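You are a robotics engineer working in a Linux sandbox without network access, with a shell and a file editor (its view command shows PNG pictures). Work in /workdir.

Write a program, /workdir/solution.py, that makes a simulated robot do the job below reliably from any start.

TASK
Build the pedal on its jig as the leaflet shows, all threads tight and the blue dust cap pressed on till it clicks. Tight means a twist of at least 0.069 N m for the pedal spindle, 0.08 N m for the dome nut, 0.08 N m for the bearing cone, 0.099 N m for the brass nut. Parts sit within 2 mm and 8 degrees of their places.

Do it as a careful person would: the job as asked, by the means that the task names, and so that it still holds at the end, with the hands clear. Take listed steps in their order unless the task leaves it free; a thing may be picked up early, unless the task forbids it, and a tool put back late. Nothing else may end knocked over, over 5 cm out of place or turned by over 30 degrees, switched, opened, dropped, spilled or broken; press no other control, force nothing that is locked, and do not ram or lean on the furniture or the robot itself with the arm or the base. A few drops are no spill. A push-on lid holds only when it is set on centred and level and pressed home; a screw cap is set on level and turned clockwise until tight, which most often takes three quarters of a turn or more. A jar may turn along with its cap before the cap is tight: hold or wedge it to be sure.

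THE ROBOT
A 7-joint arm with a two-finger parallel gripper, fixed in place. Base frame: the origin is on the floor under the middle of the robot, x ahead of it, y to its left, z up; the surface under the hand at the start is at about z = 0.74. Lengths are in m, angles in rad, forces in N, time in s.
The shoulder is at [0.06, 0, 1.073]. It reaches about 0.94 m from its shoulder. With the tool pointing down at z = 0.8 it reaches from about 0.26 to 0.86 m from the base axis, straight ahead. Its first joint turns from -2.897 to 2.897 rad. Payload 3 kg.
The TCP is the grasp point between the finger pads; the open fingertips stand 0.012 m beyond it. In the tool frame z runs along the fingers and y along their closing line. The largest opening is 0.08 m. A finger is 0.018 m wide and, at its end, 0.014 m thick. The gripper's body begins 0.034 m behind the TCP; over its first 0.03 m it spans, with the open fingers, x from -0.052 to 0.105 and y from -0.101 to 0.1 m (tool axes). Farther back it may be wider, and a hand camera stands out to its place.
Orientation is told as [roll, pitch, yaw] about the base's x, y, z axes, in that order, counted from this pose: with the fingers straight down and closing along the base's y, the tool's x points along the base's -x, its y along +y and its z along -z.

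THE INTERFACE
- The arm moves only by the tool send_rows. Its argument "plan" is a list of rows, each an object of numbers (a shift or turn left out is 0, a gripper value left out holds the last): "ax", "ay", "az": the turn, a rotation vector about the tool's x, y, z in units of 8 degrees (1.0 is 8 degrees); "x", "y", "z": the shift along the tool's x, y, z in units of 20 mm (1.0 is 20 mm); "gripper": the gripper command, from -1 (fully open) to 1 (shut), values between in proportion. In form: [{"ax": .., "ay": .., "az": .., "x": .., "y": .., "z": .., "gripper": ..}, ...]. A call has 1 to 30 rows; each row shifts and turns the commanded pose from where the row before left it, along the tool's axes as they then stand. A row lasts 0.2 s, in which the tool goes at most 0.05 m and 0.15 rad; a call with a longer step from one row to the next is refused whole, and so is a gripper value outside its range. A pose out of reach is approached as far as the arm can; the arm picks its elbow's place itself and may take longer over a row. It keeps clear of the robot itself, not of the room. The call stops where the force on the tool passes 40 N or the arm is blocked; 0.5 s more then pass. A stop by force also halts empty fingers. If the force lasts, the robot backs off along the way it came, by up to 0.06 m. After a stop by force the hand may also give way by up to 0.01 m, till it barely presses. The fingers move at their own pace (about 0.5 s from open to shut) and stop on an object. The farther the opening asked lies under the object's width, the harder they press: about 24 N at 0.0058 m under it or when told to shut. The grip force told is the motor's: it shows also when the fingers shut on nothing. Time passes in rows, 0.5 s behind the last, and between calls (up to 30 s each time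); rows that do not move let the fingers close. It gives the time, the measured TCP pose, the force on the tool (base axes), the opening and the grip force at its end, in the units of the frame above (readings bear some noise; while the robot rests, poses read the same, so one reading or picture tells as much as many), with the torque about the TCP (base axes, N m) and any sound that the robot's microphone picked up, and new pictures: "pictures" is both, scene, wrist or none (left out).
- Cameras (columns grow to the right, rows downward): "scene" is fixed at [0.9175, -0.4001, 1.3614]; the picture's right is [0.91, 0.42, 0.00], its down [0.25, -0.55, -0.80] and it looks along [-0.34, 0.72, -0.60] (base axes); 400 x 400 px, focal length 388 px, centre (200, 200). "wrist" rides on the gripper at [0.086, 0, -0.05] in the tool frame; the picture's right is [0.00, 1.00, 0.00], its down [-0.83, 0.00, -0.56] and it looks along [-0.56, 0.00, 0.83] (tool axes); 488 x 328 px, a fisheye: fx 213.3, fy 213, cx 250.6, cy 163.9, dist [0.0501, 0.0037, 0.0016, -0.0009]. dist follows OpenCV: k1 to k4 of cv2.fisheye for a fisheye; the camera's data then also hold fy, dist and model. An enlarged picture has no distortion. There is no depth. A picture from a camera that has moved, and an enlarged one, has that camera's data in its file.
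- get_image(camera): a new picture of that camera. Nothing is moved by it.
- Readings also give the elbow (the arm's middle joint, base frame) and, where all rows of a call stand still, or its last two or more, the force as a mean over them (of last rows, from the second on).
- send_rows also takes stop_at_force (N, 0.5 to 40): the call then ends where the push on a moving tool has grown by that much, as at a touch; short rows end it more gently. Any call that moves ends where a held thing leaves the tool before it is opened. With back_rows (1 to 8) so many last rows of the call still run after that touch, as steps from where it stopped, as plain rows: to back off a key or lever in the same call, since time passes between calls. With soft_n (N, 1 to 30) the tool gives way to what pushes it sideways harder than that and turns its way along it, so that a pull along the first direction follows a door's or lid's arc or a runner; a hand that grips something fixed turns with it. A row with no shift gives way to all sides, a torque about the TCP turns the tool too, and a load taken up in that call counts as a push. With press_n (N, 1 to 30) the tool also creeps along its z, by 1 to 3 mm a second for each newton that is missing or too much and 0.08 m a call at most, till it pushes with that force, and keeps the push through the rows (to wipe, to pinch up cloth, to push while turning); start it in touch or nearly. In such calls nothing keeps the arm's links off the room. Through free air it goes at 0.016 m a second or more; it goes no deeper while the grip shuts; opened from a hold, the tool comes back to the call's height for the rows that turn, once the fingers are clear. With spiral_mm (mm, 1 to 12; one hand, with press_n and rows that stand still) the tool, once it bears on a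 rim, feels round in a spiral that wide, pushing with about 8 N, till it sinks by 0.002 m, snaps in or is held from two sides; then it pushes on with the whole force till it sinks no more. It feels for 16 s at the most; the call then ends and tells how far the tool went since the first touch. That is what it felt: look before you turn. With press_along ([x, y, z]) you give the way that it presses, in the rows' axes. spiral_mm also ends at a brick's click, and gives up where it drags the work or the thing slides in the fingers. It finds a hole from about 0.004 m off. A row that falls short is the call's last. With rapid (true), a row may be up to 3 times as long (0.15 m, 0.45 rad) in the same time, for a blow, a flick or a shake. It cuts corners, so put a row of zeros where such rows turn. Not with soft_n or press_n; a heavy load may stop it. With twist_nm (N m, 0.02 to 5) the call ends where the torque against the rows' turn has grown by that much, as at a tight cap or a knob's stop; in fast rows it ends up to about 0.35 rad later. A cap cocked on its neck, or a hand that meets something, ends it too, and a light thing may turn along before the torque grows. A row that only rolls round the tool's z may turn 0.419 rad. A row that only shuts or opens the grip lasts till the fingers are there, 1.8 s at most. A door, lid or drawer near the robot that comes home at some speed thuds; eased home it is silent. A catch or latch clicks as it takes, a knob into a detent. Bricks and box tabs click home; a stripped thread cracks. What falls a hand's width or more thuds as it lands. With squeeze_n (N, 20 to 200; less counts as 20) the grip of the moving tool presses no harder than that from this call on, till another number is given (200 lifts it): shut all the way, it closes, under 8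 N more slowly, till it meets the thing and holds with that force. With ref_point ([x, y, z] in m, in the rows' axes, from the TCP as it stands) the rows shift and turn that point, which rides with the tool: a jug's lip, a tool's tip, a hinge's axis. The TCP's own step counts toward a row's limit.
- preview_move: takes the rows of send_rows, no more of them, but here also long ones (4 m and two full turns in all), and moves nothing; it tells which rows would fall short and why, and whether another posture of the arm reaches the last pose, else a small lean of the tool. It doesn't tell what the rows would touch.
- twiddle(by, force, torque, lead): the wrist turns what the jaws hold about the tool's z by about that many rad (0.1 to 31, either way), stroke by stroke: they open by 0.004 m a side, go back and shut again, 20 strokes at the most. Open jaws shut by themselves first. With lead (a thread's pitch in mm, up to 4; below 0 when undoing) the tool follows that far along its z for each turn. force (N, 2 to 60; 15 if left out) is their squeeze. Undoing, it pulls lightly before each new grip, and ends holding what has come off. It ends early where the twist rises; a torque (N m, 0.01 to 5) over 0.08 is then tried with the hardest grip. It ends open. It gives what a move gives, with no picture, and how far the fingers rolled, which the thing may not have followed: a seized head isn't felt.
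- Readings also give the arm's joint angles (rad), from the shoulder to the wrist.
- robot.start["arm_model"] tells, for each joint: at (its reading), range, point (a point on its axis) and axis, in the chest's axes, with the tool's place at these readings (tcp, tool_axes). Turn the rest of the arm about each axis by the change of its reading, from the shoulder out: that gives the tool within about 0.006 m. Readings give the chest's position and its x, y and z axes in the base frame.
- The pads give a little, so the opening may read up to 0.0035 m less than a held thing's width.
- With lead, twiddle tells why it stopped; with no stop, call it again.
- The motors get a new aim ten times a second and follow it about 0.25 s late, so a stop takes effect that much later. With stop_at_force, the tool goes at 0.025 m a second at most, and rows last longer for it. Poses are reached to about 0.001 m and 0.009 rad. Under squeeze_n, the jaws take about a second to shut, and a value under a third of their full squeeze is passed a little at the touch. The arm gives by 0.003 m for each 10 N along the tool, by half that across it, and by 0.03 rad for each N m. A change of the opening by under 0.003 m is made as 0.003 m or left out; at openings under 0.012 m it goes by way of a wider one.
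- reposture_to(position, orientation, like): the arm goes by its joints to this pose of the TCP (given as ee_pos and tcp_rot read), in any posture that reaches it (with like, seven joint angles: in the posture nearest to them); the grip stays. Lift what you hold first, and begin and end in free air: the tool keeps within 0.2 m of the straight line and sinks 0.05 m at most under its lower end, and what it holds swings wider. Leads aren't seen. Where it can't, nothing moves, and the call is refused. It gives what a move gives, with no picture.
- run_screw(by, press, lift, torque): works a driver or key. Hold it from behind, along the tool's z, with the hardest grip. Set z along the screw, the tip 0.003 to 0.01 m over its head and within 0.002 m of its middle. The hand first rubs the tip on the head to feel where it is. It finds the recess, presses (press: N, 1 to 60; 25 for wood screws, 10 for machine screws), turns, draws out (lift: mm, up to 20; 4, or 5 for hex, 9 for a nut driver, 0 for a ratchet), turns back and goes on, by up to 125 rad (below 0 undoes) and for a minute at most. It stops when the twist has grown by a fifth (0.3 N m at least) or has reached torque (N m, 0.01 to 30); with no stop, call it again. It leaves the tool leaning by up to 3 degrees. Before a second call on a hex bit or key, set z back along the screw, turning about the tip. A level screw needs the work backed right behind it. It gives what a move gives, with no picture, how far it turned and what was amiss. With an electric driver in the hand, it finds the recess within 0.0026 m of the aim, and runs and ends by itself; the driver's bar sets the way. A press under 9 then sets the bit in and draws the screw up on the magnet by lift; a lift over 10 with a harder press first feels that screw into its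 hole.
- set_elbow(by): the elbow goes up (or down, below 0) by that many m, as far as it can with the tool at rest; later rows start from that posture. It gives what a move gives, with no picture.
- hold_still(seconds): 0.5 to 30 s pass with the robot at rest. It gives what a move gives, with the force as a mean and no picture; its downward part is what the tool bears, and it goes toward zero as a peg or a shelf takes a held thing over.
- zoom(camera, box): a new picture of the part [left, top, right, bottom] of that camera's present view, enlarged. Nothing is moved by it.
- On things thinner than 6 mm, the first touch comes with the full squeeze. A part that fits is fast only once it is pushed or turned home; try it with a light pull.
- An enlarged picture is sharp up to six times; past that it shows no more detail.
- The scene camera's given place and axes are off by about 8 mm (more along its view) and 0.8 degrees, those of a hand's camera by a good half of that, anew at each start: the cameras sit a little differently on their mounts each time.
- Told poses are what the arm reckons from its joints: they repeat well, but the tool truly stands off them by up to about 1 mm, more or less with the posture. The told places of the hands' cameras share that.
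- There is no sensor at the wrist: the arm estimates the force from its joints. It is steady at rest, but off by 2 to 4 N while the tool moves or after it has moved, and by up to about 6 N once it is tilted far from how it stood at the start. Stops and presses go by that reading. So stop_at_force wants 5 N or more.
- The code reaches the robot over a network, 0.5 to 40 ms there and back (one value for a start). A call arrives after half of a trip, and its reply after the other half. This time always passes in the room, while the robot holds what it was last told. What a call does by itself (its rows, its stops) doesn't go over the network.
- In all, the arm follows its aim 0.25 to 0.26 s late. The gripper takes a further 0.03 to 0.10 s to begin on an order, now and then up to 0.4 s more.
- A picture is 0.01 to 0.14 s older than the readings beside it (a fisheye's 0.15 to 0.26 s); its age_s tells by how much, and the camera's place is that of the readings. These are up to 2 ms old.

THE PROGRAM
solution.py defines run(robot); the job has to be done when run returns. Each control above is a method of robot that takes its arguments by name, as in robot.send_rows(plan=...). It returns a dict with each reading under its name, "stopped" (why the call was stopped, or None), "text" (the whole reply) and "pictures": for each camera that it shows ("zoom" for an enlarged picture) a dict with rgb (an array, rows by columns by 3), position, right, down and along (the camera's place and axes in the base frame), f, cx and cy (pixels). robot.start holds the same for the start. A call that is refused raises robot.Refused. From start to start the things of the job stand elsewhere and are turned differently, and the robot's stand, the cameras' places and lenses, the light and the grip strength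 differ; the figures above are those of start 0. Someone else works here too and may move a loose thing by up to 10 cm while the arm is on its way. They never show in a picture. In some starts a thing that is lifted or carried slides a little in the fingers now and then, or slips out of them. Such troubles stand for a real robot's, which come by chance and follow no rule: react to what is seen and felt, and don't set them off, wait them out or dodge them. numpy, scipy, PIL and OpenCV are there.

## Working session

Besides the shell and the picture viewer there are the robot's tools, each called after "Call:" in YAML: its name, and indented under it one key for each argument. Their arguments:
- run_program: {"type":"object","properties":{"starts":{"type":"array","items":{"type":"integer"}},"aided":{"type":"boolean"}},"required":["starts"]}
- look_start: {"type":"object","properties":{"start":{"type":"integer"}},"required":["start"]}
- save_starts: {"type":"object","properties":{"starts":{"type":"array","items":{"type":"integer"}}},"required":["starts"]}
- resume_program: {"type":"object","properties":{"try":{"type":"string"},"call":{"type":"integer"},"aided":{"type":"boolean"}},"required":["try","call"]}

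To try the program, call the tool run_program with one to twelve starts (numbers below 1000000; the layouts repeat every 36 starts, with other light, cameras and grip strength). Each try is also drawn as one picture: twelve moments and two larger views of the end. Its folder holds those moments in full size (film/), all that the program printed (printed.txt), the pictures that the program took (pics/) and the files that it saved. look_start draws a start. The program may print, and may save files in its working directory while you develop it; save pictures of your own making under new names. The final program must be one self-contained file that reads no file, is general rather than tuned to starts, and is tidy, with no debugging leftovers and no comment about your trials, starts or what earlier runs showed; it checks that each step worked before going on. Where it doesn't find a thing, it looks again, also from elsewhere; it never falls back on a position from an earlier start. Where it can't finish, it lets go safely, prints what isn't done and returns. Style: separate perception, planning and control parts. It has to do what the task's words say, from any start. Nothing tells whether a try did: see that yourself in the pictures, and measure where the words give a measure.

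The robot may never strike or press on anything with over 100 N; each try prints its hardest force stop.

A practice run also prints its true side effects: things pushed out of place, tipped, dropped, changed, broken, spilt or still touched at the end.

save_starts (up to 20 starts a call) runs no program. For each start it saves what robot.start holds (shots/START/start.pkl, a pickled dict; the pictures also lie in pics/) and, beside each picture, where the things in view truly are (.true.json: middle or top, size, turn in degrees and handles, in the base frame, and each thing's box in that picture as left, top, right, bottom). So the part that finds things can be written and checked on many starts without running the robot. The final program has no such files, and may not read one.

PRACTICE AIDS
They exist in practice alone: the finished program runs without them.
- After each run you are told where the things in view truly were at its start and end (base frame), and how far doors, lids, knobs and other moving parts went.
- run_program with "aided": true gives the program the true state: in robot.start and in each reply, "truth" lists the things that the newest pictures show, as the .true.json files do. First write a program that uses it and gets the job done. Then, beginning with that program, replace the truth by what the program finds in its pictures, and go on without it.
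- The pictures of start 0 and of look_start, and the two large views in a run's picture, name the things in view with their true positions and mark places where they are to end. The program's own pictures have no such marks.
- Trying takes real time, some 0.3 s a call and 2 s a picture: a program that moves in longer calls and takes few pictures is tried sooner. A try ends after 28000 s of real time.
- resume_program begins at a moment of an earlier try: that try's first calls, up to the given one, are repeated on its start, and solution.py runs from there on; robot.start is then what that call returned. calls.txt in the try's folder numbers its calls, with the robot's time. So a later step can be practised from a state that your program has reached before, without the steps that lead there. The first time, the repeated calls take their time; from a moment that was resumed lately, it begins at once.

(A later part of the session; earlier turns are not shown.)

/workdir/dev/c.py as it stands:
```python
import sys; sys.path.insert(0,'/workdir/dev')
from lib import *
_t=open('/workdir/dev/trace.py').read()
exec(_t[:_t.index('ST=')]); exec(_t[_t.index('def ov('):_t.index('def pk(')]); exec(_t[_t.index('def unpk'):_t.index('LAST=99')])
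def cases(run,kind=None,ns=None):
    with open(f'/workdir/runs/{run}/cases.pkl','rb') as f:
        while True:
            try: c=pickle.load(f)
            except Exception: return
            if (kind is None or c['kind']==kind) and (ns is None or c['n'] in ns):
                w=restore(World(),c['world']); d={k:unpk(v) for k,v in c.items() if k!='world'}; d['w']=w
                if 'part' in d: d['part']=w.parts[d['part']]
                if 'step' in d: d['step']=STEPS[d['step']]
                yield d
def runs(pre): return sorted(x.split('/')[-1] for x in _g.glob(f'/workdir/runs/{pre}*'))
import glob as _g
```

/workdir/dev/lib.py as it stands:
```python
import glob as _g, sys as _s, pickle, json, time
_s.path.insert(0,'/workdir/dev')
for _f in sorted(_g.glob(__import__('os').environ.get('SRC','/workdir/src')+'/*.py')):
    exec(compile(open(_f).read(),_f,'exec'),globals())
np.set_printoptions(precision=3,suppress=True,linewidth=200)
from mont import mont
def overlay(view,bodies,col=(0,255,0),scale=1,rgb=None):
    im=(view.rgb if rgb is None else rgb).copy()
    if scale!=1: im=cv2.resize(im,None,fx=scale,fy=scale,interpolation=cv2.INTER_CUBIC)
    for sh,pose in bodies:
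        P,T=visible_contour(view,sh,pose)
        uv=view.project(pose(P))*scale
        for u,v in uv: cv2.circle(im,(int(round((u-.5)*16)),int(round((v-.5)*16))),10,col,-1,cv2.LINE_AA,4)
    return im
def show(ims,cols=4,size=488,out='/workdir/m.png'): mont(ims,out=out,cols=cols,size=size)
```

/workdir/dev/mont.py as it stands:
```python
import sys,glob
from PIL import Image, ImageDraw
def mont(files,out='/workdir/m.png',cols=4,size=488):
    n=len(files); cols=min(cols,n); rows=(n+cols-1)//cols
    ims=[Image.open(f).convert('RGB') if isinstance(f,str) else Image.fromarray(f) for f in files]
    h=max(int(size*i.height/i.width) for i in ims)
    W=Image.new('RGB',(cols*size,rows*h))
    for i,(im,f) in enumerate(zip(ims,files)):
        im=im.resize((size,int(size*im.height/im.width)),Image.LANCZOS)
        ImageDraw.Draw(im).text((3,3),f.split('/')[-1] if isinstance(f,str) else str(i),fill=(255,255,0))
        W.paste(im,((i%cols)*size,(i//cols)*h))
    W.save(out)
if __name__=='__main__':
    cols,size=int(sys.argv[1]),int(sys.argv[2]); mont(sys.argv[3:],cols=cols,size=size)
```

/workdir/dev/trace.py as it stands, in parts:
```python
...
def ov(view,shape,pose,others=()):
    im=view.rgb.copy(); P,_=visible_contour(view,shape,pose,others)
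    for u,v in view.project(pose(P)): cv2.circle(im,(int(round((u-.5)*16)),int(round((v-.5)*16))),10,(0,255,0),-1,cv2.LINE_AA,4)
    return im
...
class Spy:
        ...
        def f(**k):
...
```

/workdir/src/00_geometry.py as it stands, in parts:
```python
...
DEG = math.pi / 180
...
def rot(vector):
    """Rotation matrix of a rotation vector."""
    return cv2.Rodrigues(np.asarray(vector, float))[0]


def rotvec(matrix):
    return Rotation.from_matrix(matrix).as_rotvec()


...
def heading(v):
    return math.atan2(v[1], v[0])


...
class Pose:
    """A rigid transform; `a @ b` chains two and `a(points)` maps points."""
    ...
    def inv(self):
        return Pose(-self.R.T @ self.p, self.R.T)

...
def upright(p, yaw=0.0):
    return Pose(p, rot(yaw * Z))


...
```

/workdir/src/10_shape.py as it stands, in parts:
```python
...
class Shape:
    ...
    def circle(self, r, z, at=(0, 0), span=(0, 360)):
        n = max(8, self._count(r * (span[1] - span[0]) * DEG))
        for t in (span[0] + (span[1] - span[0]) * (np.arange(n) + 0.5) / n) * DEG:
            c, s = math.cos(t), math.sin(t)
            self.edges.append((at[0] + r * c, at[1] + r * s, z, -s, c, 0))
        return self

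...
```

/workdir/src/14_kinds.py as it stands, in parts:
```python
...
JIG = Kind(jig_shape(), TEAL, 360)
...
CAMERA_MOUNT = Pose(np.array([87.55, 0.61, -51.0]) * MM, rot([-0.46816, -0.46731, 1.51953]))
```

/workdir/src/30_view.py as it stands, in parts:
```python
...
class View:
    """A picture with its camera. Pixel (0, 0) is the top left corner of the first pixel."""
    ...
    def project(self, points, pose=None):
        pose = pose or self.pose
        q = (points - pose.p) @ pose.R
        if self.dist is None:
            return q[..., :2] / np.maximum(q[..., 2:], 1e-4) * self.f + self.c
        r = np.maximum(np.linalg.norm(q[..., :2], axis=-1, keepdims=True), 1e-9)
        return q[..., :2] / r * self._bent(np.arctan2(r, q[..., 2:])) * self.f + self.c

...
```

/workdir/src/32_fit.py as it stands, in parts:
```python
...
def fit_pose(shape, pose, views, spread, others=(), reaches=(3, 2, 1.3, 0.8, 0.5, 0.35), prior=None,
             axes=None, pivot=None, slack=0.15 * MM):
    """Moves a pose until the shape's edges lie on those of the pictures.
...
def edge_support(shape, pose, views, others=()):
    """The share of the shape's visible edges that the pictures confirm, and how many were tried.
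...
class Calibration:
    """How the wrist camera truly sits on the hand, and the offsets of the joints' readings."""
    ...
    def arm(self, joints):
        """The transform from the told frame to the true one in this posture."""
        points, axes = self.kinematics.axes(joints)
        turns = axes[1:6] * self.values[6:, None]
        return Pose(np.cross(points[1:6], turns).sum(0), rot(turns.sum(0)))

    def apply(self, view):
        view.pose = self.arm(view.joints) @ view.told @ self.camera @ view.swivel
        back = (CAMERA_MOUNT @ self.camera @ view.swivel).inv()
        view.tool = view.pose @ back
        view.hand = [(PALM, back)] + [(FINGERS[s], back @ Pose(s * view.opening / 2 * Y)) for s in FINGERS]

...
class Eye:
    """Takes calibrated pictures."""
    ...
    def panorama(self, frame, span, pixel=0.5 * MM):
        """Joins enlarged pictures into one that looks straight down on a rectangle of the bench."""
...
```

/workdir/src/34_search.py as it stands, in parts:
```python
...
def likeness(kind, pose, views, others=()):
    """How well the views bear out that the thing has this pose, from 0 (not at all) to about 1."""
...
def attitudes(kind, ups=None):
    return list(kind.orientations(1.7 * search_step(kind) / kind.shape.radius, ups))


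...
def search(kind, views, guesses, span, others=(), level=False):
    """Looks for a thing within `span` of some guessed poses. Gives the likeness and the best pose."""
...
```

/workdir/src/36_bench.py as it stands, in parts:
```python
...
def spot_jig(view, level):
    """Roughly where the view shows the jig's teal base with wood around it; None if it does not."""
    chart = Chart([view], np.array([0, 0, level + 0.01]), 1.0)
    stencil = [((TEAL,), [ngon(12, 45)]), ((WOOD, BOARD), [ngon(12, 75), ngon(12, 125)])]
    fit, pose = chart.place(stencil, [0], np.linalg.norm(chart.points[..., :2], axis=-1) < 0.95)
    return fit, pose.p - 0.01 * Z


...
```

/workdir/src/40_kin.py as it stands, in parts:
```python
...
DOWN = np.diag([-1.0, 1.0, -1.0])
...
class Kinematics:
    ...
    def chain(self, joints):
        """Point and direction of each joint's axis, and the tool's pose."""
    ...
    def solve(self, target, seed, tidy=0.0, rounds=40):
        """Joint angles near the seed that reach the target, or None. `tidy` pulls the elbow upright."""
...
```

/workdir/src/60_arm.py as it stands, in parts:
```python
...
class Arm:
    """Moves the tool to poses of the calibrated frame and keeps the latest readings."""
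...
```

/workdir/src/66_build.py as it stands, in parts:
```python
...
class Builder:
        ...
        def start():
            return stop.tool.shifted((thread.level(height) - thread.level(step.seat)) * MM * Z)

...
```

Call:
run_program:
  starts: [1066,1057,1038]

```text
start 1066: the program ran to its end; ended at 44 s after 54 calls; force stops 0; side effects: none; picture: runs/050_start1066/film.png
truly, at the start (base frame, m): red seal ring middle [0.364, 0.407, 0.766], turned -49.0 degrees; ball cage middle [0.403, 0.362, 0.764], turned -49.0 degrees; ball cage middle [0.443, 0.317, 0.764], turned -49.0 degrees; rod plate middle [0.373, 0.293, 0.783], turned -12.0 degrees; pedal barrel middle [0.562, 0.448, 0.785], turned -49.0 degrees; rubber block middle [0.634, 0.133, 0.785], turned -143.0 degrees; amber reflector middle [0.723, 0.195, 0.779], turned -43.0 degrees; rubber block middle [0.504, 0.247, 0.775], turned -52.0 degrees; amber reflector middle [0.765, 0.155, 0.779], turned -43.0 degrees; cup plate middle [0.442, 0.396, 0.767], turned -49.0 degrees; pedal spindle middle [0.506, 0.512, 0.816], turned -49.0 degrees; bearing cone middle [0.682, 0.151, 0.766], turned -43.0 degrees; blue dust cap middle [0.58, 0.191, 0.754], turned -159.0 degrees
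truly, at the end (base frame, m): red seal ring middle [0.364, 0.407, 0.766], turned -49.0 degrees; ball cage middle [0.403, 0.362, 0.764], turned -49.0 degrees; ball cage middle [0.443, 0.317, 0.764], turned -49.0 degrees; rod plate middle [0.373, 0.293, 0.783], turned -12.0 degrees; pedal barrel middle [0.562, 0.448, 0.785], turned -49.0 degrees; rubber block middle [0.634, 0.133, 0.785], turned -143.0 degrees; amber reflector middle [0.723, 0.195, 0.779], turned -43.0 degrees; rubber block middle [0.504, 0.247, 0.775], turned -52.0 degrees; amber reflector middle [0.765, 0.155, 0.779], turned -43.0 degrees; cup plate middle [0.442, 0.396, 0.767], turned -49.0 degrees; cone washer middle [0.724, 0.111, 0.763], turned -43.0 degrees; pedal spindle middle [0.506, 0.512, 0.816], turned -49.0 degrees; dome nut middle [0.741, 0.325, 0.746], turned 101.0 degrees; dome nut middle [0.716, 0.306, 0.746], turned -133.0 degrees; bearing cone middle [0.682, 0.151, 0.766], turned -43.0 degrees; brass nut middle [0.766, 0.072, 0.763], turned -43.0 degrees

start 1057: the program ran to its end; ended at 42 s after 54 calls; force stops 0; side effects: none; picture: runs/050_start1057/film.png
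truly, at the start (base frame, m): red seal ring middle [0.3, 0.544, 0.766], turned -56.0 degrees; ball cage middle [0.333, 0.494, 0.764], turned -56.0 degrees; ball cage middle [0.367, 0.445, 0.764], turned -56.0 degrees; rod plate middle [0.433, 0.362, 0.783], turned 39.0 degrees; pedal barrel middle [0.501, 0.56, 0.785], turned -56.0 degrees; rubber block middle [0.679, 0.44, 0.753], turned 36.0 degrees; amber reflector middle [0.67, 0.323, 0.779], turned -48.0 degrees; rubber block middle [0.806, 0.289, 0.785], turned -53.0 degrees; amber reflector middle [0.709, 0.279, 0.779], turned -48.0 degrees; cup plate middle [0.376, 0.524, 0.767], turned -56.0 degrees; pedal spindle middle [0.453, 0.631, 0.816], turned -56.0 degrees; dome nut middle [0.332, 0.4, 0.746], turned 6.0 degrees; bearing cone middle [0.626, 0.283, 0.766], turned -48.0 degrees; blue dust cap middle [0.582, 0.462, 0.764], turned 84.0 degrees; rubber parts board middle [0.694, 0.266, 0.753], turned -48.0 degrees
truly, at the end (base frame, m): red seal ring middle [0.3, 0.544, 0.766], turned -56.0 degrees; ball cage middle [0.333, 0.494, 0.764], turned -56.0 degrees; ball cage middle [0.367, 0.445, 0.764], turned -56.0 degrees; rod plate middle [0.433, 0.362, 0.783], turned 39.0 degrees; pedal barrel middle [0.501, 0.56, 0.785], turned -56.0 degrees; rubber block middle [0.679, 0.44, 0.753], turned 36.0 degrees; amber reflector middle [0.67, 0.323, 0.779], turned -48.0 degrees; rubber block middle [0.806, 0.289, 0.785], turned -53.0 degrees; amber reflector middle [0.709, 0.279, 0.779], turned -48.0 degrees; cup plate middle [0.376, 0.524, 0.767], turned -56.0 degrees; cone washer middle [0.664, 0.24, 0.763], turned -48.0 degrees; pedal spindle middle [0.453, 0.631, 0.816], turned -56.0 degrees; dome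 nut middle [0.332, 0.4, 0.746], turned 6.0 degrees; dome nut middle [0.48, 0.237, 0.746], turned -83.0 degrees; bearing cone middle [0.626, 0.283, 0.766], turned -48.0 degrees; brass nut middle [0.703, 0.196, 0.763], turned -48.0 degrees

start 1038: the program ran to its end; ended at 14 s after 17 calls; force stops 0; side effects: none; picture: runs/050_start1038/film.png
truly, at the start (base frame, m): red seal ring middle [0.4, 0.442, 0.766], turned -45.0 degrees; ball cage middle [0.443, 0.4, 0.764], turned -45.0 degrees; ball cage middle [0.486, 0.358, 0.764], turned -45.0 degrees; rod plate middle [0.432, 0.574, 0.784], turned -50.0 degrees; pedal barrel middle [0.595, 0.497, 0.785], turned -45.0 degrees; rubber block middle [0.695, 0.05, 0.775], turned -48.0 degrees; amber reflector middle [0.767, 0.253, 0.779], turned -51.0 degrees; rubber block middle [0.577, 0.252, 0.775], turned 133.0 degrees; amber reflector middle [0.803, 0.208, 0.779], turned -51.0 degrees; cup plate middle [0.48, 0.437, 0.767], turned -45.0 degrees; cone washer middle [0.757, 0.17, 0.763], turned -51.0 degrees; pedal spindle middle [0.535, 0.557, 0.816], turned -45.0 degrees; dome nut middle [0.725, 0.349, 0.746], turned 167.0 degrees; bearing cone middle [0.72, 0.215, 0.766], turned -51.0 degrees; brass nut middle [0.794, 0.125, 0.763], turned -51.0 degrees; blue dust cap middle [0.515, 0.267, 0.754], turned -120.0 degrees
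truly, at the end (base frame, m): red seal ring middle [0.4, 0.442, 0.766], turned -45.0 degrees; ball cage middle [0.443, 0.4, 0.764], turned -45.0 degrees; ball cage middle [0.486, 0.358, 0.764], turned -45.0 degrees; rod plate middle [0.432, 0.574, 0.784], turned -50.0 degrees; pedal barrel middle [0.595, 0.497, 0.785], turned -45.0 degrees; rubber block middle [0.695, 0.05, 0.775], turned -48.0 degrees; amber reflector middle [0.767, 0.253, 0.779], turned -51.0 degrees; rubber block middle [0.577, 0.252, 0.775], turned 133.0 degrees; amber reflector middle [0.803, 0.208, 0.779], turned -51.0 degrees; cup plate middle [0.48, 0.437, 0.767], turned -45.0 degrees; cone washer middle [0.757, 0.17, 0.763], turned -51.0 degrees; pedal spindle middle [0.535, 0.557, 0.816], turned -45.0 degrees; dome nut middle [0.725, 0.349, 0.746], turned 167.0 degrees; dome nut middle [0.634, 0.386, 0.756], turned -62.0 degrees; bearing cone middle [0.72, 0.215, 0.766], turned -51.0 degrees; brass nut middle [0.794, 0.125, 0.763], turned -51.0 degrees
Stopped: there is no way for the arm.
Not done: spindle, seal, cage, rod plate, barrel, block, block, reflector, reflector, cup plate, dome nut, dome nut, cage, cone, washer, brass nut, cap.
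```

```bash
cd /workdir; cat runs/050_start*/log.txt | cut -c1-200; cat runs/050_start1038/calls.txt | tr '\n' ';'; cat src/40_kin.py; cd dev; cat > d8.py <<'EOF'
from c import *
c=list(cases('050_start1066','cal'))[0]
st=pickle.load(open('/workdir/shots/1066/start.pkl','rb')); cal=Calibration(Kinematics(st))
for v in c['views']+c['fingers']: cal.apply(v)
j=cal.solve(c['jig'],c['views'],c['fingers']); print(cal.values*1e3,j.p,[round(edge_support(JIG.shape,j,[v])[0],2) for v in c['views']])
def fo(v):
    im=v.rgb.copy()
    for s,p in v.hand[1:]:
        for u,w in v.project((v.pose@p)(s.edges[:,:3])): cv2.circle(im,(int(u),int(w)),1,(0,255,0),-1)
    return im
show([ov(v,JIG.shape,j) for v in c['views'][:3]]+[fo(v) for v in c['fingers'][:3]],3,440)
EOF
python3 d8.py
```

```text
   5   6 TROUBLE there is no way for the arm o79.9 F0.2
   8   9 TROUBLE there is no way for the arm o79.9 F0.0
  10  12 TROUBLE there is no way for the arm o79.9 F0.1
  12  15 TROUBLE there is no way for the arm o79.9 F0.0
  13  17 END real 16 cpu 2 rss 127
  42  54 cal 6 s0.77 [576.28 420.11 738.3 ] yaw -45.1 tilt 0.0 [-1.5  9.   9.6 -2.8 -7.7 -0.5 -0.5  0.4  1.3  0.3  0.7]
  42  54 END real 57 cpu 8 rss 262
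  44  54 cal 6 s0.59 [612.67 314.72 738.95] yaw -45.2 tilt 0.0 [-1.3 -0.3 -9.8 14.   0.7 -1.6 -1.1  0.5 -0.5  0.5 -0.2]
  44  54 END real 58 cpu 8 rss 283
1 0.0 s get_image;2 3.4 s send_rows;3 4.4 s hold_still;4 4.4 s get_image;5 4.5 s zoom;6 5.9 s send_rows;7 6.7 s send_rows;8 6.7 s get_image;9 8.1 s send_rows;10 8.9 s send_rows;11 8.9 s get_image;12 10.3 s send_rows;13 11.1 s send_rows;14 11.1 s get_image;15 12.4 s send_rows;16 13.2 s send_rows;17 13.9 s send_rows;

# ----------------------------------------------------------------------------------------------
# Planning
# ----------------------------------------------------------------------------------------------

DOWN = np.diag([-1.0, 1.0, -1.0])


def tool_axes(yaw, lean=0.0):
    """The tool's axes with the camera facing `yaw` and the fingers leaning that way by `lean`."""
    return rot(yaw * Z) @ rot(-lean * Y) @ DOWN


def facing(tool):
    """The heading in which the hand's camera looks."""
    return heading(np.cross(tool.R[:, 1], Z))


class Kinematics:
    def __init__(self, start):
        model = start['arm_model']
        chest = Pose(start['chest position'], np.array(start['chest axes'], float).T)
        self.zero = np.array(model['at'], float)
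        self.low, self.high = (np.array(model['range'], float) + [0.06, -0.06]).T
        self.low[3] = max(self.low[3], 0.56)
        self.points = chest(np.array(model['point'], float))
        self.directions = unit(np.array(model['axis'], float)) @ chest.R.T
        self.tool = chest @ Pose(model['tcp'], Rotation.from_matrix(np.array(model['tool_axes']).T).as_matrix())
        self.shoulder = self.points[0]

    def chain(self, joints):
        """Point and direction of each joint's axis, and the tool's pose."""
        R, p = np.eye(3), np.zeros(3)
        points, axes = np.empty((7, 3)), np.empty((7, 3))
        for i, angle in enumerate(joints - self.zero):
            points[i], axes[i] = R @ self.points[i] + p, R @ self.directions[i]
            R = R @ rot(self.directions[i] * angle)
            p = points[i] - R @ self.points[i]
        return points, axes, Pose(p, R) @ self.tool

    def axes(self, joints):
        return self.chain(joints)[:2]

    def limbs(self, joints):
        """Ends and radii of rods that fill the forearm, the bar along its side and the wrist."""
        points, axes, tool = self.chain(joints)
        wrist, back, side = points[5], -axes[4], axes[5]
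        return ((wrist + 0.384 * back, wrist + 0.2 * back, 0.068), (wrist + 0.2 * back, wrist, 0.058),
                (wrist + 0.22 * back + 0.025 * side, wrist + 0.085 * side, 0.06),
                (wrist - 0.01 * side, wrist + 0.085 * side, 0.06), (wrist, tool([0, 0, -0.207]), 0.06))

    def solve(self, target, seed, tidy=0.0, rounds=40):
        """Joint angles near the seed that reach the target, or None. `tidy` pulls the elbow upright."""
        q = np.array(seed, float)
        low, high = np.minimum(self.low, q), np.maximum(self.high, q)
        for i in range(rounds):
            points, axes, tool = self.chain(q)
            error = np.r_[target.p - tool.p, 0.3 * cv2.Rodrigues(target.R @ tool.R.T)[0].ravel()]
            pull = np.zeros(7)
            pull[2] = -tidy * q[2] if i < 10 else 0
            if error @ error < 1e-8 and abs(pull[2]) < 0.01:
                return q
            J = np.vstack([np.cross(axes, tool.p - points).T, 0.3 * axes.T])
            for _ in range(3):
                inverse = J.T @ np.linalg.inv(J @ J.T + 1e-4 * np.eye(6))
                step = inverse @ (error - J @ pull) + pull
                stuck = ((q <= low) & (step < 0)) | ((q >= high) & (step > 0))
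                if not stuck.any():
                    break
                J[:, stuck], pull[stuck] = 0, 0
            q = np.clip(q + step * min(1, 0.5 / max(np.abs(step).max(), 1e-9)), low, high)
        return None

    def within_reach(self, target):
        """A quick test that is a little too generous."""
        flange = target.p - 0.207 * target.R[:, 2] - self.shoulder
        axial = flange @ target.R[:, 2]
        return math.hypot(axial, math.sqrt(max(flange @ flange - axial ** 2, 0)) - 0.088) < 0.7185

    def posture(self, target):
        """An elbow-up posture for the target, or None."""
        if not self.within_reach(target):
            return None
        wrist = target.p - 0.207 * target.R[:, 2] - self.shoulder
        bearing, span = heading(wrist), np.clip(np.hypot(*wrist[:2]), 0.35, 0.8)
        lift, bend = (np.interp(span, [0.4, 0.6, 0.8], angles) for angles in ([0.1, 0.55, 1.2], [2.5, 1.9, 0.7]))
        roll = wrap(bearing - facing(target) + 0.785) - 0.785
        for swing in (0.0, 0.8, -0.8):
            seed = np.clip([bearing - swing, lift, swing, bend, 0, math.pi - lift - bend, roll], self.low, self.high)
            q = self.solve(target, seed, 0.5 if swing == 0 else 0.0)
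            if q is not None:
                return q
        return None

    def raised(self, joints):
        """Postures with the hand upright, high up and rolled alike: at the same bearing and at the first one."""
        places = self.chain(joints)[0][5], self.tool.p
        return [np.array([heading(place - self.shoulder), 0, 0, 1.8, 0, math.pi - 1.8, joints[6]]) for place in places]

    def follow(self, joints, poses):
        """The postures in which the arm passes through the poses, or None if it cannot."""
        postures = []
        for pose in poses:
            q = self.solve(pose, joints, rounds=12)
            if q is None or np.abs(q - joints).max() > 0.7:
                return None
            postures.append(q)
            joints = q
        return postures
[-1.327 -0.32  -9.828 14.084  0.636 -1.627 -1.114  0.443 -0.568  0.446 -0.188] [0.613 0.315 0.739] [np.float64(0.67), np.float64(0.58), np.float64(0.6), np.float64(0.54), np.float64(0.57), np.float64(0.53)]
```

View /workdir/m.png

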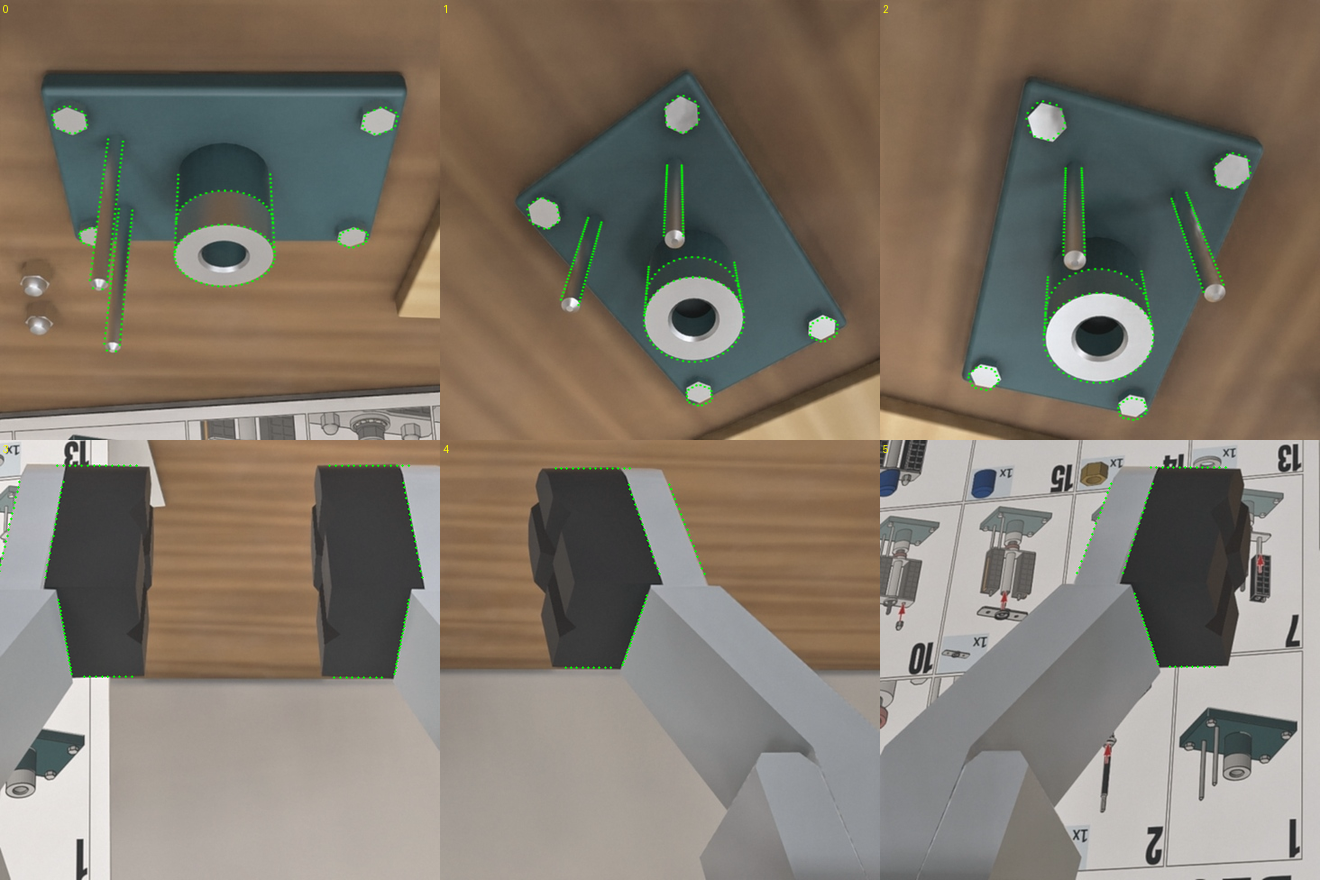

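```bash
cd /workdir/dev; cat > d9.py <<'EOF'
from c import *
import os
rows=[]
for n in sorted(map(int,os.listdir('/workdir/shots'))):
    st=pickle.load(open(f'/workdir/shots/{n}/start.pkl','rb'))
    T=Pose(st['ee_pos'],Rotation.from_euler('xyz',st['tcp_rot']).as_matrix()@DOWN); v=View(st['pictures']['wrist'])
    m=T.inv()@v.told; k=Kinematics(st); f=k.chain(np.array(st['joint angles']))[2]
    rows.append((np.linalg.norm(m.p-CAMERA_MOUNT.p),n,(m.p-CAMERA_MOUNT.p)*1e3,rotvec(m.R@CAMERA_MOUNT.R.T)/DEG,v.f[0],np.array(st['joint angles'])[[1,3]]))
rows.sort(key=rating)
for r in rows[:3]+rows[-9:]: print(*r[1:])
print(np.median([r[2] for r in rows],0),np.median([r[3] for r in rows],0))
for n in (1066,1057):
    c=list(cases(f'050_start{n}','cal'))[0]; k=Kinematics(pickle.load(open(f'/workdir/shots/{n}/start.pkl','rb')))
    for v in c['views']:
        m=k.chain(v.joints)[2].inv()@v.told; print(n,(m.p-CAMERA_MOUNT.p)*1e3,rotvec(m.R@CAMERA_MOUNT.R.T)/DEG)
EOF
python3 d9.py
```

```text
1078 [ 0.001 -0.01  -0.012] [ 0.038 -0.022  0.063] 213.3 [-0.323  2.37 ]
1020 [-0.05 -0.01 -0.  ] [ 0.049 -0.083  0.095] 213.3 [-0.188  2.426]
1054 [-0.05 -0.01  0.  ] [-0.103  0.061  0.021] 213.3 [-0.524  2.735]
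1029 [-0.45 -0.11  0.1 ] [ 0.054  0.048 -0.007] 213.3 [-0.094  2.286]
1075 [-0.05  0.29 -0.4 ] [ 0.052 -0.014  0.026] 213.3 [-0.572  2.515]
1049 [-0.348  0.217  0.302] [ 0.121 -0.009 -0.014] 213.3 [-0.319  2.473]
1004 [ 0.65 -0.01  0.4 ] [-0.055 -0.068 -0.003] 213.3 [-0.038  2.178]
1079 [ 1.149 -0.133  0.7  ] [ 0.101 -0.096  0.029] 213.3 [-0.213  2.222]
1073 [-0.85  0.19  1.1 ] [-0.035  0.052 -0.015] 213.3 [-0.099  2.339]
1038 [-1.351 -0.138  1.9  ] [ 0.022 -0.001  0.117] 213.3 [-0.093  2.283]
1057 [2.951 0.009 2.4  ] [-0.015 -0.021  0.029] 213.3 [-0.346  2.438]
1066 [-2.449  0.115  3.601] [ 0.136 -0.042  0.016] 213.3 [-0.637  2.613]
[-0.05 -0.01  0.1 ] [0.034 0.007 0.02 ]
1066 [-2.67   0.53   3.627] [ 0.083 -0.013 -0.116]
1066 [-2.462 -0.045  3.674] [0.094 0.086 0.017]
1066 [-1.564  0.546  3.62 ] [-0.012  0.104  0.091]
1066 [-2.415 -0.103  3.596] [ 0.083 -0.002  0.008]
1066 [-2.537  0.522  3.009] [ 0.008 -0.142 -0.021]
1066 [-1.568 -0.067  4.104] [ 0.032 -0.031 -0.017]
1057 [ 3.237 -0.003  2.618] [-0.     0.043  0.1  ]
1057 [3.291 0.12  2.473] [-0.029  0.022  0.123]
1057 [ 1.83  -0.788  2.446] [ 0.111 -0.059 -0.014]
1057 [ 2.643 -0.369  2.461] [ 0.045 -0.041  0.036]
1057 [ 3.045 -0.28   3.15 ] [0.093 0.061 0.055]
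1057 [2.103 0.352 2.466] [0.061 0.026 0.186]
```

```bash
cd /workdir/dev; ls ../runs/050_start1038/pics; python3 mont.py 3 440 ../runs/050_start1038/pics/001_scene.png ../runs/050_start1038/pics/004_wrist.png ../runs/050_start1038/pics/005_zoom.png; sed -n 1,110p ../src/00_geometry.py | sed -n 20,110p
```

```text
000_scene.json
000_scene.png
000_wrist.json
000_wrist.png
001_scene.json
001_scene.png
004_wrist.json
004_wrist.png
005_zoom.json
005_zoom.png
009_scene.json
009_scene.png
012_scene.json
012_scene.png
015_scene.json
015_scene.png
MM = 0.001
DEG = math.pi / 180
X, Y, Z = np.eye(3)
rating = operator.itemgetter(0)     # sorts tuples that begin with a score or a cost


def unit(v):
    v = np.asarray(v, float)
    return v / np.maximum(np.linalg.norm(v, axis=-1, keepdims=True), 1e-12)


def wrap(angle, period=2 * math.pi):
    return (angle + period / 2) % period - period / 2


def rot(vector):
    """Rotation matrix of a rotation vector."""
    return cv2.Rodrigues(np.asarray(vector, float))[0]


def rotvec(matrix):
    return Rotation.from_matrix(matrix).as_rotvec()


def turn_onto(a, b):
    """The shortest rotation that takes direction a to direction b."""
    a, b = unit(a), unit(b)
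    axis = np.cross(a, b)
    if np.linalg.norm(axis) < 1e-9:
        axis = np.cross(a, X if abs(a[0]) < 0.9 else Y)
    return rot(unit(axis) * math.atan2(np.linalg.norm(np.cross(a, b)), a @ b))


def heading(v):
    return math.atan2(v[1], v[0])


def along(angle):
    return np.array([math.cos(angle), math.sin(angle), 0.0])


class Pose:
    """A rigid transform; `a @ b` chains two and `a(points)` maps points."""

    def __init__(self, p=(0, 0, 0), R=None):
        self.p = np.array(p, float)
        self.R = np.eye(3) if R is None else np.array(R, float)

    def __matmul__(self, other):
        return Pose(self.R @ other.p + self.p, self.R @ other.R)

    def __call__(self, points):
        return np.asarray(points) @ self.R.T + self.p

    def inv(self):
        return Pose(-self.R.T @ self.p, self.R.T)

    def shifted(self, by):
        return Pose(self.p + by, self.R)

    def turned(self, vector, about=None):
        """Turned by a rotation vector (outer axes) about a point, by default its origin."""
        about = self.p if about is None else about
        R = rot(vector)
        return Pose(about + R @ (self.p - about), R @ self.R)

    def toward(self, other, share):
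        return Pose(self.p + share * (other.p - self.p), self.R @ rot(share * rotvec(self.R.T @ other.R)))

    def gap(self, other):
        """Distance and angle to another pose."""
        return np.linalg.norm(self.p - other.p), np.linalg.norm(rotvec(self.R.T @ other.R))

    @property
    def yaw(self):
        return heading(self.R[:, 0])

    @property
    def tilt(self):
        return math.acos(np.clip(self.R[2, 2], -1, 1))


def upright(p, yaw=0.0):
    return Pose(p, rot(yaw * Z))


def between(start, end, step, turn):
    """Poses on the straight way to `end`, at most `step` and `turn` apart."""
    distance, angle = start.gap(end)
    n = max(1, math.ceil(max(distance / step, angle / turn) - 1e-9))
    return [start.toward(end, (i + 1) / n) for i in range(n)]
```

View /workdir/m.png

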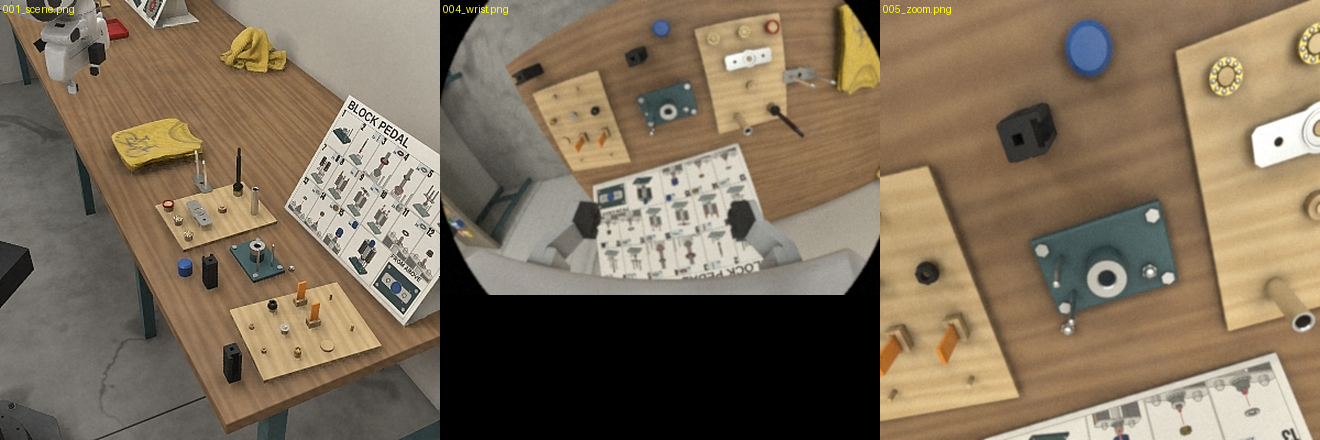

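```bash
cd /workdir/dev; sed -n 75,148p ../src/34_search.py; grep -n "def jig_shape" -A14 ../src/12_models.py; cat > d10.py <<'EOF'
from c import *
def pic(run,name):
    d=json.load(open(f'/workdir/runs/{run}/pics/{name}.json')); d['rgb']=cv2.imread(f'/workdir/runs/{run}/pics/{name}.png')[...,::-1]; return d
run='050_start1038'
fit,point=spot_jig(View(pic(run,'001_scene')),0.74); print(fit,point)
v=View(pic(run,'005_zoom'))
s,p=search(JIG,[v],[Pose(point,R) for R in attitudes(JIG)],0.045,level=True); print(s,p.p,p.yaw/DEG)
for a in (0,180):
    q=fit_pose(JIG.shape,p@Pose(R=rot(a*DEG*Z)),[v],(3,3,3,.3,.3,5)); print(likeness(JIG,q,[v],()),edge_support(JIG.shape,q,[v]),q.p,q.yaw/DEG)
EOF
python3 d10.py
```

```text
def lattice(*counts):
    return np.array(list(itertools.product(*[range(-n, n + 1) for n in counts])), float)


def likeness(kind, pose, views, others=()):
    """How well the views bear out that the thing has this pose, from 0 (not at all) to about 1."""
    support, count = edge_support(kind.shape, pose, views, others)
    core = pose(kind.shape.core)
    colours = np.concatenate([view.colour_at(core[~view.hidden(core, others)]) for view in views] + [[]])
    share = np.sum(colours == kind.colour) / (np.sum(colours != UNSEEN) + 5)
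    usual = 0.05 if kind.colour in (METAL, BOARD) else 0.35
    in_view = max([np.mean(view.colour_at(core) != UNSEEN) for view in views] + [0])
    return support * count / (count + 25) * (0.55 + 0.55 * min(1, share / usual)) * min(1, in_view / 0.6), count


def crops(views, kind, pose, margin=0.012):
    parts = [view.crop(pose(kind.shape.hull), margin) for view in views]
    return [part for part in parts if part is not None]


def search_step(kind):
    return np.clip(kind.shape.radius / 18, 0.8 * MM, 7 * MM)


def attitudes(kind, ups=None):
    return list(kind.orientations(1.7 * search_step(kind) / kind.shape.radius, ups))


def resting_poses(kind, eye, sight, world):
    """The ways in which the thing can rest with its middle on a line of sight."""
    shape, poses = kind.shape, []
    point = eye + sight * (world.level + 0.012 - eye[2]) / sight[2]
    floors = world.floor(point + 0.6 * shape.radius * lattice(1, 1, 0))
    for R, floor in itertools.product(attitudes(kind), {round(floor, 2): floor for floor in floors}.values()):
        height = floor - ((shape.hull - shape.centre) @ R[2]).min()
        poses.append(Pose(eye + sight * (height - eye[2]) / sight[2] - R @ shape.centre, R))
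    return poses


def search(kind, views, guesses, span, others=(), level=False):
    """Looks for a thing within `span` of some guessed poses. Gives the likeness and the best pose."""
    shape, step = kind.shape, search_step(kind)
    middles = np.array([guess(shape.centre) for guess in guesses])
    matcher = Matcher(kind, views, middles.mean(0), span + np.ptp(middles, axis=0).max() / 2, step,
                      [] if shape.radius > 0.03 else others)
    shifts = step * lattice(*[math.ceil(span / step)] * 2, 0)
    found = sorted((matcher.best(guess, shifts) for guess in guesses), key=lambda item: -item[0])
    distinct = found[:1]
    for score, pose in found:
        if score > 0.75 * found[0][0] and not any(alike(kind, pose, other, 0.35) for _, other in distinct):
            distinct.append((score, pose))
            if len(distinct) == (2 if level else 5):
                break
    results = []
    for score, pose in distinct:
        _, pose = matcher.climb(score, pose, 1.7 * step / shape.radius, level)
        parts = crops(views, kind, pose)
        spread = (4, 4, 0.1, 0.05, 0.05, 5) if level else (4, 4, 4, 6, 6, 8)
        pose = fit_pose(shape, pose, parts, spread, others, np.array([1.2, 0.9, 0.6, 0.4]) * step / MM + 0.3)
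        score, count = likeness(kind, pose, parts, others)
        results.append(((score - 0.25) * count ** 0.5 * (1 + 0.05 * pose.R[2, 2]), score, pose))
    return max(results, key=rating)[1:]


def alike(kind, a, b, angle):
    """Whether two poses show the thing in about the same place and attitude."""
    if np.linalg.norm(a(kind.shape.centre) - b(kind.shape.centre)) > angle * kind.shape.radius + 2 * MM:
        return False
    if not kind.period:
        cosine = a.R[:, 2] @ b.R[:, 2]
        return (abs(cosine) if kind.reversible else cosine) > math.cos(angle)
    return min((a @ twin).gap(b)[1] for twin in kind.twins) < angle
69:def jig_shape():
70-    shape = Shape(2.0).solid(box(112, 74), 0, box(112, 74), 10)
71-    shape.lathe([(16, 10), (16, 32.3), (16, 46.3)], rims=[1, 2])
72-    for x, y in itertools.product((-48.8, 48.8), (-28.9, 28.9)):
73-        shape.prism(hexagon(10.3, (x, y)), 10, 14.4, lower=False, sides=False)
74-    for y in (-17.1, 17.1):
75-        shape.lathe([(2.45, 10), (2.45, 69.5), (0.8, 71.5)], (36, y), rims=[])
76-    return shape.done()
77-
78-
79-def finger_shape(side):
80-    """One finger in the tool's frame, with the jaws shut."""
81-    def across(x, near, far):
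82-        return rect(-x, x, *sorted((side * near, side * far)))
83-
0.60345066 [0.656 0.348 0.74 ]
0.5835374631045073 [0.65 0.35 0.74] -44.39606365432821
(np.float64(0.6856484762930664), np.float64(300.0)) (np.float64(0.6752598630158986), np.float64(300.0)) [0.652 0.351 0.736] -44.53373943262073
(np.float64(0.5242690671247835), np.float64(304.0)) (np.float64(0.5158029996532708), np.float64(304.0)) [0.651 0.35  0.738] 135.16826590348236
```

```bash
cd /workdir/dev; cat > d10.py <<'EOF'
from c import *
import os
def pic(run,name):
    d=json.load(open(f'/workdir/runs/{run}/pics/{name}.json')); d['rgb']=cv2.imread(f'/workdir/runs/{run}/pics/{name}.png')[...,::-1]; return d
class Stub:
    def __init__(s,run):
        s.start=pickle.load(open('/workdir/shots/1038/start.pkl','rb')); s.start['pictures']['wrist']=pic(run,'000_wrist')
        T=View(s.start['pictures']['wrist']).told@CAMERA_MOUNT.inv(); s.start['ee_pos']=T.p; s.start['tcp_rot']=Rotation.from_matrix(T.R@DOWN).as_euler('xyz')
        names=sorted(f[:-4] for f in os.listdir(f'/workdir/runs/{run}/pics') if f.endswith('png'))
        i=next(i for i,n in enumerate(names) if 'zoom' in n); s.w,s.z=pic(run,names[i-1]),pic(run,names[i])
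    def get_image(s,**k): return {'pictures':{'wrist':s.w}}
    def zoom(s,**k): return {'pictures':{'zoom':s.z}}
def jigview(run):
    r=Stub(run); arm=Arm(r); eye=Eye(r,arm); arm._settled=True; arm.pose=View(r.w).told@CAMERA_MOUNT.inv()
    fit,point=spot_jig(View(pic(run,'000_scene')),0.74)
    return eye.panorama(upright(point,heading(point)),(0.28,0.28)),point
if __name__=='__main__':
  for run in ['050_start1038']+[r for p in('039','041','049','050') for r in runs(p)]:
    try: v,point=jigview(run)
    except Exception as e: print(run,e); continue
    s,p=search(JIG,[v],[Pose(point,R) for R in attitudes(JIG)],0.045,level=True); o=''
    for a in (0,180):
        q=fit_pose(JIG.shape,p@Pose(R=rot(a*DEG*Z)),[v],(4,4,8,.5,.5,5)); o+=' | %.2f z%.0f'%(likeness(JIG,q,[v],())[0],q.p[2]*1e3)
    print(run,'%.2f %.0f'%(s,p.yaw/DEG),o)
EOF
OMP_NUM_THREADS=1 python3 d10.py
```

```text
050_start1038 0.42 135  | 0.42 z735 | 0.53 z735
039_start216 0.46 -45  | 0.52 z744 | 0.41 z744
039_start218 0.68 -45  | 0.79 z737 | 0.63 z738
039_start219 0.79 -45  | 0.85 z742 | 0.67 z742
039_start220 0.37 -45  | 0.75 z753 | 0.59 z753
039_start221 0.60 -45  | 0.69 z743 | 0.55 z744
039_start223 0.73 -180  | 0.87 z737 | 0.67 z737
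039_start224 0.67 -44  | 0.73 z739 | 0.58 z739
039_start225 0.59 -44  | 0.82 z745 | 0.66 z745
039_start227 0.79 -45  | 0.80 z740 | 0.63 z740
039_start229 0.70 -45  | 0.75 z742 | 0.62 z742
039_start230 0.61 -45  | 0.82 z744 | 0.63 z744
039_start234 0.78 -90  | 0.81 z741 | 0.65 z741
041_start20 
041_start21 0.51 -45  | 0.61 z744 | 0.49 z744
041_start22 0.52 -45  | 0.72 z744 | 0.57 z745
041_start23 0.45 -45  | 0.83 z749 | 0.63 z749
041_start24 0.35 -45  | 0.59 z752 | 0.47 z752
041_start25 
041_start26 0.38 -45  | 0.53 z748 | 0.42 z748
041_start27 0.39 -45  | 0.66 z749 | 0.51 z749
041_start28 0.68 -45  | 0.72 z742 | 0.57 z742
041_start29 0.56 -45  | 0.66 z744 | 0.51 z744
041_start30 0.48 -45  | 0.67 z746 | 0.56 z746
041_start31 0.67 -45  | 0.72 z739 | 0.57 z739
049_start1025 0.36 -45  | 0.54 z751 | 0.42 z751
049_start1035 0.57 -45  | 0.58 z741 | 0.44 z741
049_start1066 0.39 -45  | 0.72 z732 | 0.56 z732
049_start1076 0.32 -45  | 0.58 z754 | 0.46 z754
049_start288 0.65 -45  | 0.68 z741 | 0.58 z741
049_start290 0.45 -45  | 0.60 z735 | 0.47 z735
049_start292 0.54 -45  | 0.66 z736 | 0.53 z737
049_start295 0.56 -180  | 0.70 z745 | 0.43 z745
049_start308 0.41 -46  | 0.80 z756 | 0.63 z756
049_start312 0.45 -45  | 0.56 z745 | 0.45 z745
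049_start313 0.53 -45  | 0.58 z743 | 0.45 z744
049_start34 0.52 -46  | 0.75 z736 | 0.59 z736
050_start1038 0.42 135  | 0.42 z735 | 0.53 z735
050_start1057 0.67 -45  | 0.73 z743 | 0.63 z742
050_start1066 0.39 -45  | 0.74 z732 | 0.57 z732
```

```bash
cd /workdir/dev; grep -n "CAMERA_MOUNT\|_told" ../src/*.py | cut -c1-150; sed -n 30,75p ../src/36_bench.py; grep -n "LIKELY\b.*=" ../src/*.py
```

```text
../src/14_kinds.py:119:CAMERA_MOUNT = Pose(np.array([87.55, 0.61, -51.0]) * MM, rot([-0.46816, -0.46731, 1.51953]))
../src/32_fit.py:108:        back = (CAMERA_MOUNT @ self.camera @ view.swivel).inv()
../src/32_fit.py:185:        pixels = view.project((view.pose @ CAMERA_MOUNT.inv())(flanks))
../src/32_fit.py:196:        return tool @ CAMERA_MOUNT @ self.calibration.camera
../src/44_grasp.py:229:        return np.mean(hidden_from((tool @ CAMERA_MOUNT).p, points, space.bodies))
../src/44_grasp.py:477:            tool = Pose(eye + shift * inward - R @ CAMERA_MOUNT.p, R)
../src/44_grasp.py:490:            sight = (tool @ CAMERA_MOUNT).p - centre
../src/60_arm.py:21:        self._aim = self._told
../src/60_arm.py:27:        self._told = Pose(reply['ee_pos'], Rotation.from_euler('xyz', reply['tcp_rot']).as_matrix() @ DOWN)
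../src/60_arm.py:29:        self.pose = self._error @ self._told
../src/60_arm.py:79:                self._aim = Pose(last.p + way * ((self._told.p - last.p) @ way), last.R)
../src/60_arm.py:81:                self._aim = self._told
../src/60_arm.py:83:            if np.dot(self._aim.gap(self._told), (1 / (3 * MM), 1 / (2 * DEG))) > slack:
../src/60_arm.py:84:                self._aim = self._told
../src/60_arm.py:128:            self._aim = self._told if stopped else told
../src/60_arm.py:143:        self._aim = self._told
../src/66_build.py:80:        eye = (stop.tool.shifted(stop.rise * Z) @ CAMERA_MOUNT).p
                fit = fit * cv2.filter2D(share, -1, kernel / kernel.sum(), borderType=cv2.BORDER_CONSTANT)
            found.append((fit.max(), upright(self.points[np.unravel_index(fit.argmax(), fit.shape)], yaw)))
        return max(found, key=rating)

    def table(self):
        """The corners of the table's top, as far as it was seen."""
        wood = cv2.morphologyEx(np.uint8(self.share(WOOD, BOARD) > 0), cv2.MORPH_OPEN, np.ones((5, 5), np.uint8))
        _, labels, stats, _ = cv2.connectedComponentsWithStats(wood)
        points = self.points[labels == 1 + stats[1:, cv2.CC_STAT_AREA].argmax()]
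        return points[ConvexHull(points[:, :2]).vertices]


def spot_jig(view, level):
    """Roughly where the view shows the jig's teal base with wood around it; None if it does not."""
    chart = Chart([view], np.array([0, 0, level + 0.01]), 1.0)
    stencil = [((TEAL,), [ngon(12, 45)]), ((WOOD, BOARD), [ngon(12, 75), ngon(12, 125)])]
    fit, pose = chart.place(stencil, [0], np.linalg.norm(chart.points[..., :2], axis=-1) < 0.95)
    return fit, pose.p - 0.01 * Z


def find_leaflet(chart, views):
    """The pose at which the leaflet's white lower edge meets the wood, or None."""
    stencil = [((WOOD, BOARD), [rect(-210, 210, -22, -6)]), ((METAL,), [rect(-200, 200, 4, 14)]),
               ((WOOD,), [rect(-240, -220, 0, 12)]), ((WOOD,), [rect(220, 240, 0, 12)])]
    fit, pose = chart.place(stencil, np.arange(0, 360, 4) * DEG)
    if fit < 0.4:
        return None
    return fit_pose(LEAFLET.shape, pose, views, (10, 10, 0.2, 0.05, 0.05, 3), reaches=(10, 8, 6, 4, 3),
                    pivot=np.zeros(3))


def find_boards(world, views):
    """Places both boards; gives whether they showed clearly."""
    chart = Chart(views, world.jig.pose([0, 0, 0.01]), 0.5)
    stencil = [((BOARD,), [box(168, 228)]), ((WOOD, METAL, BLACK, TEAL), [box(184, 244), box(208, 268)])]
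    allowed, outlines = np.ones(chart.points.shape[:2], bool), []
    for _ in world.boards:
        fit, pose = chart.place(stencil, np.arange(0, 180, 3) * DEG, allowed)
        if fit < 0.4:
            return False
        allowed &= np.linalg.norm(chart.points - pose.p, axis=-1) > 0.17
        pose = fit_pose(BLANK, pose.shifted(-0.01 * Z), views, (8, 8, 0.2, 0.05, 0.05, 4), reaches=(7, 5, 3, 2, 1.2))
        outlines.append([pose, pose.turned(math.pi * Z)])

    def merit(board, pose):
        if board.pose is not None:
../src/34_search.py:4:FAINT, LIKELY, SURE, CLEAR, CERTAIN = 0.18, 0.3, 0.42, 0.52, 0.64
../src/64_scout.py:152:            if score > LIKELY and (count <= 30 or alone > 0.7 * LIKELY):
```

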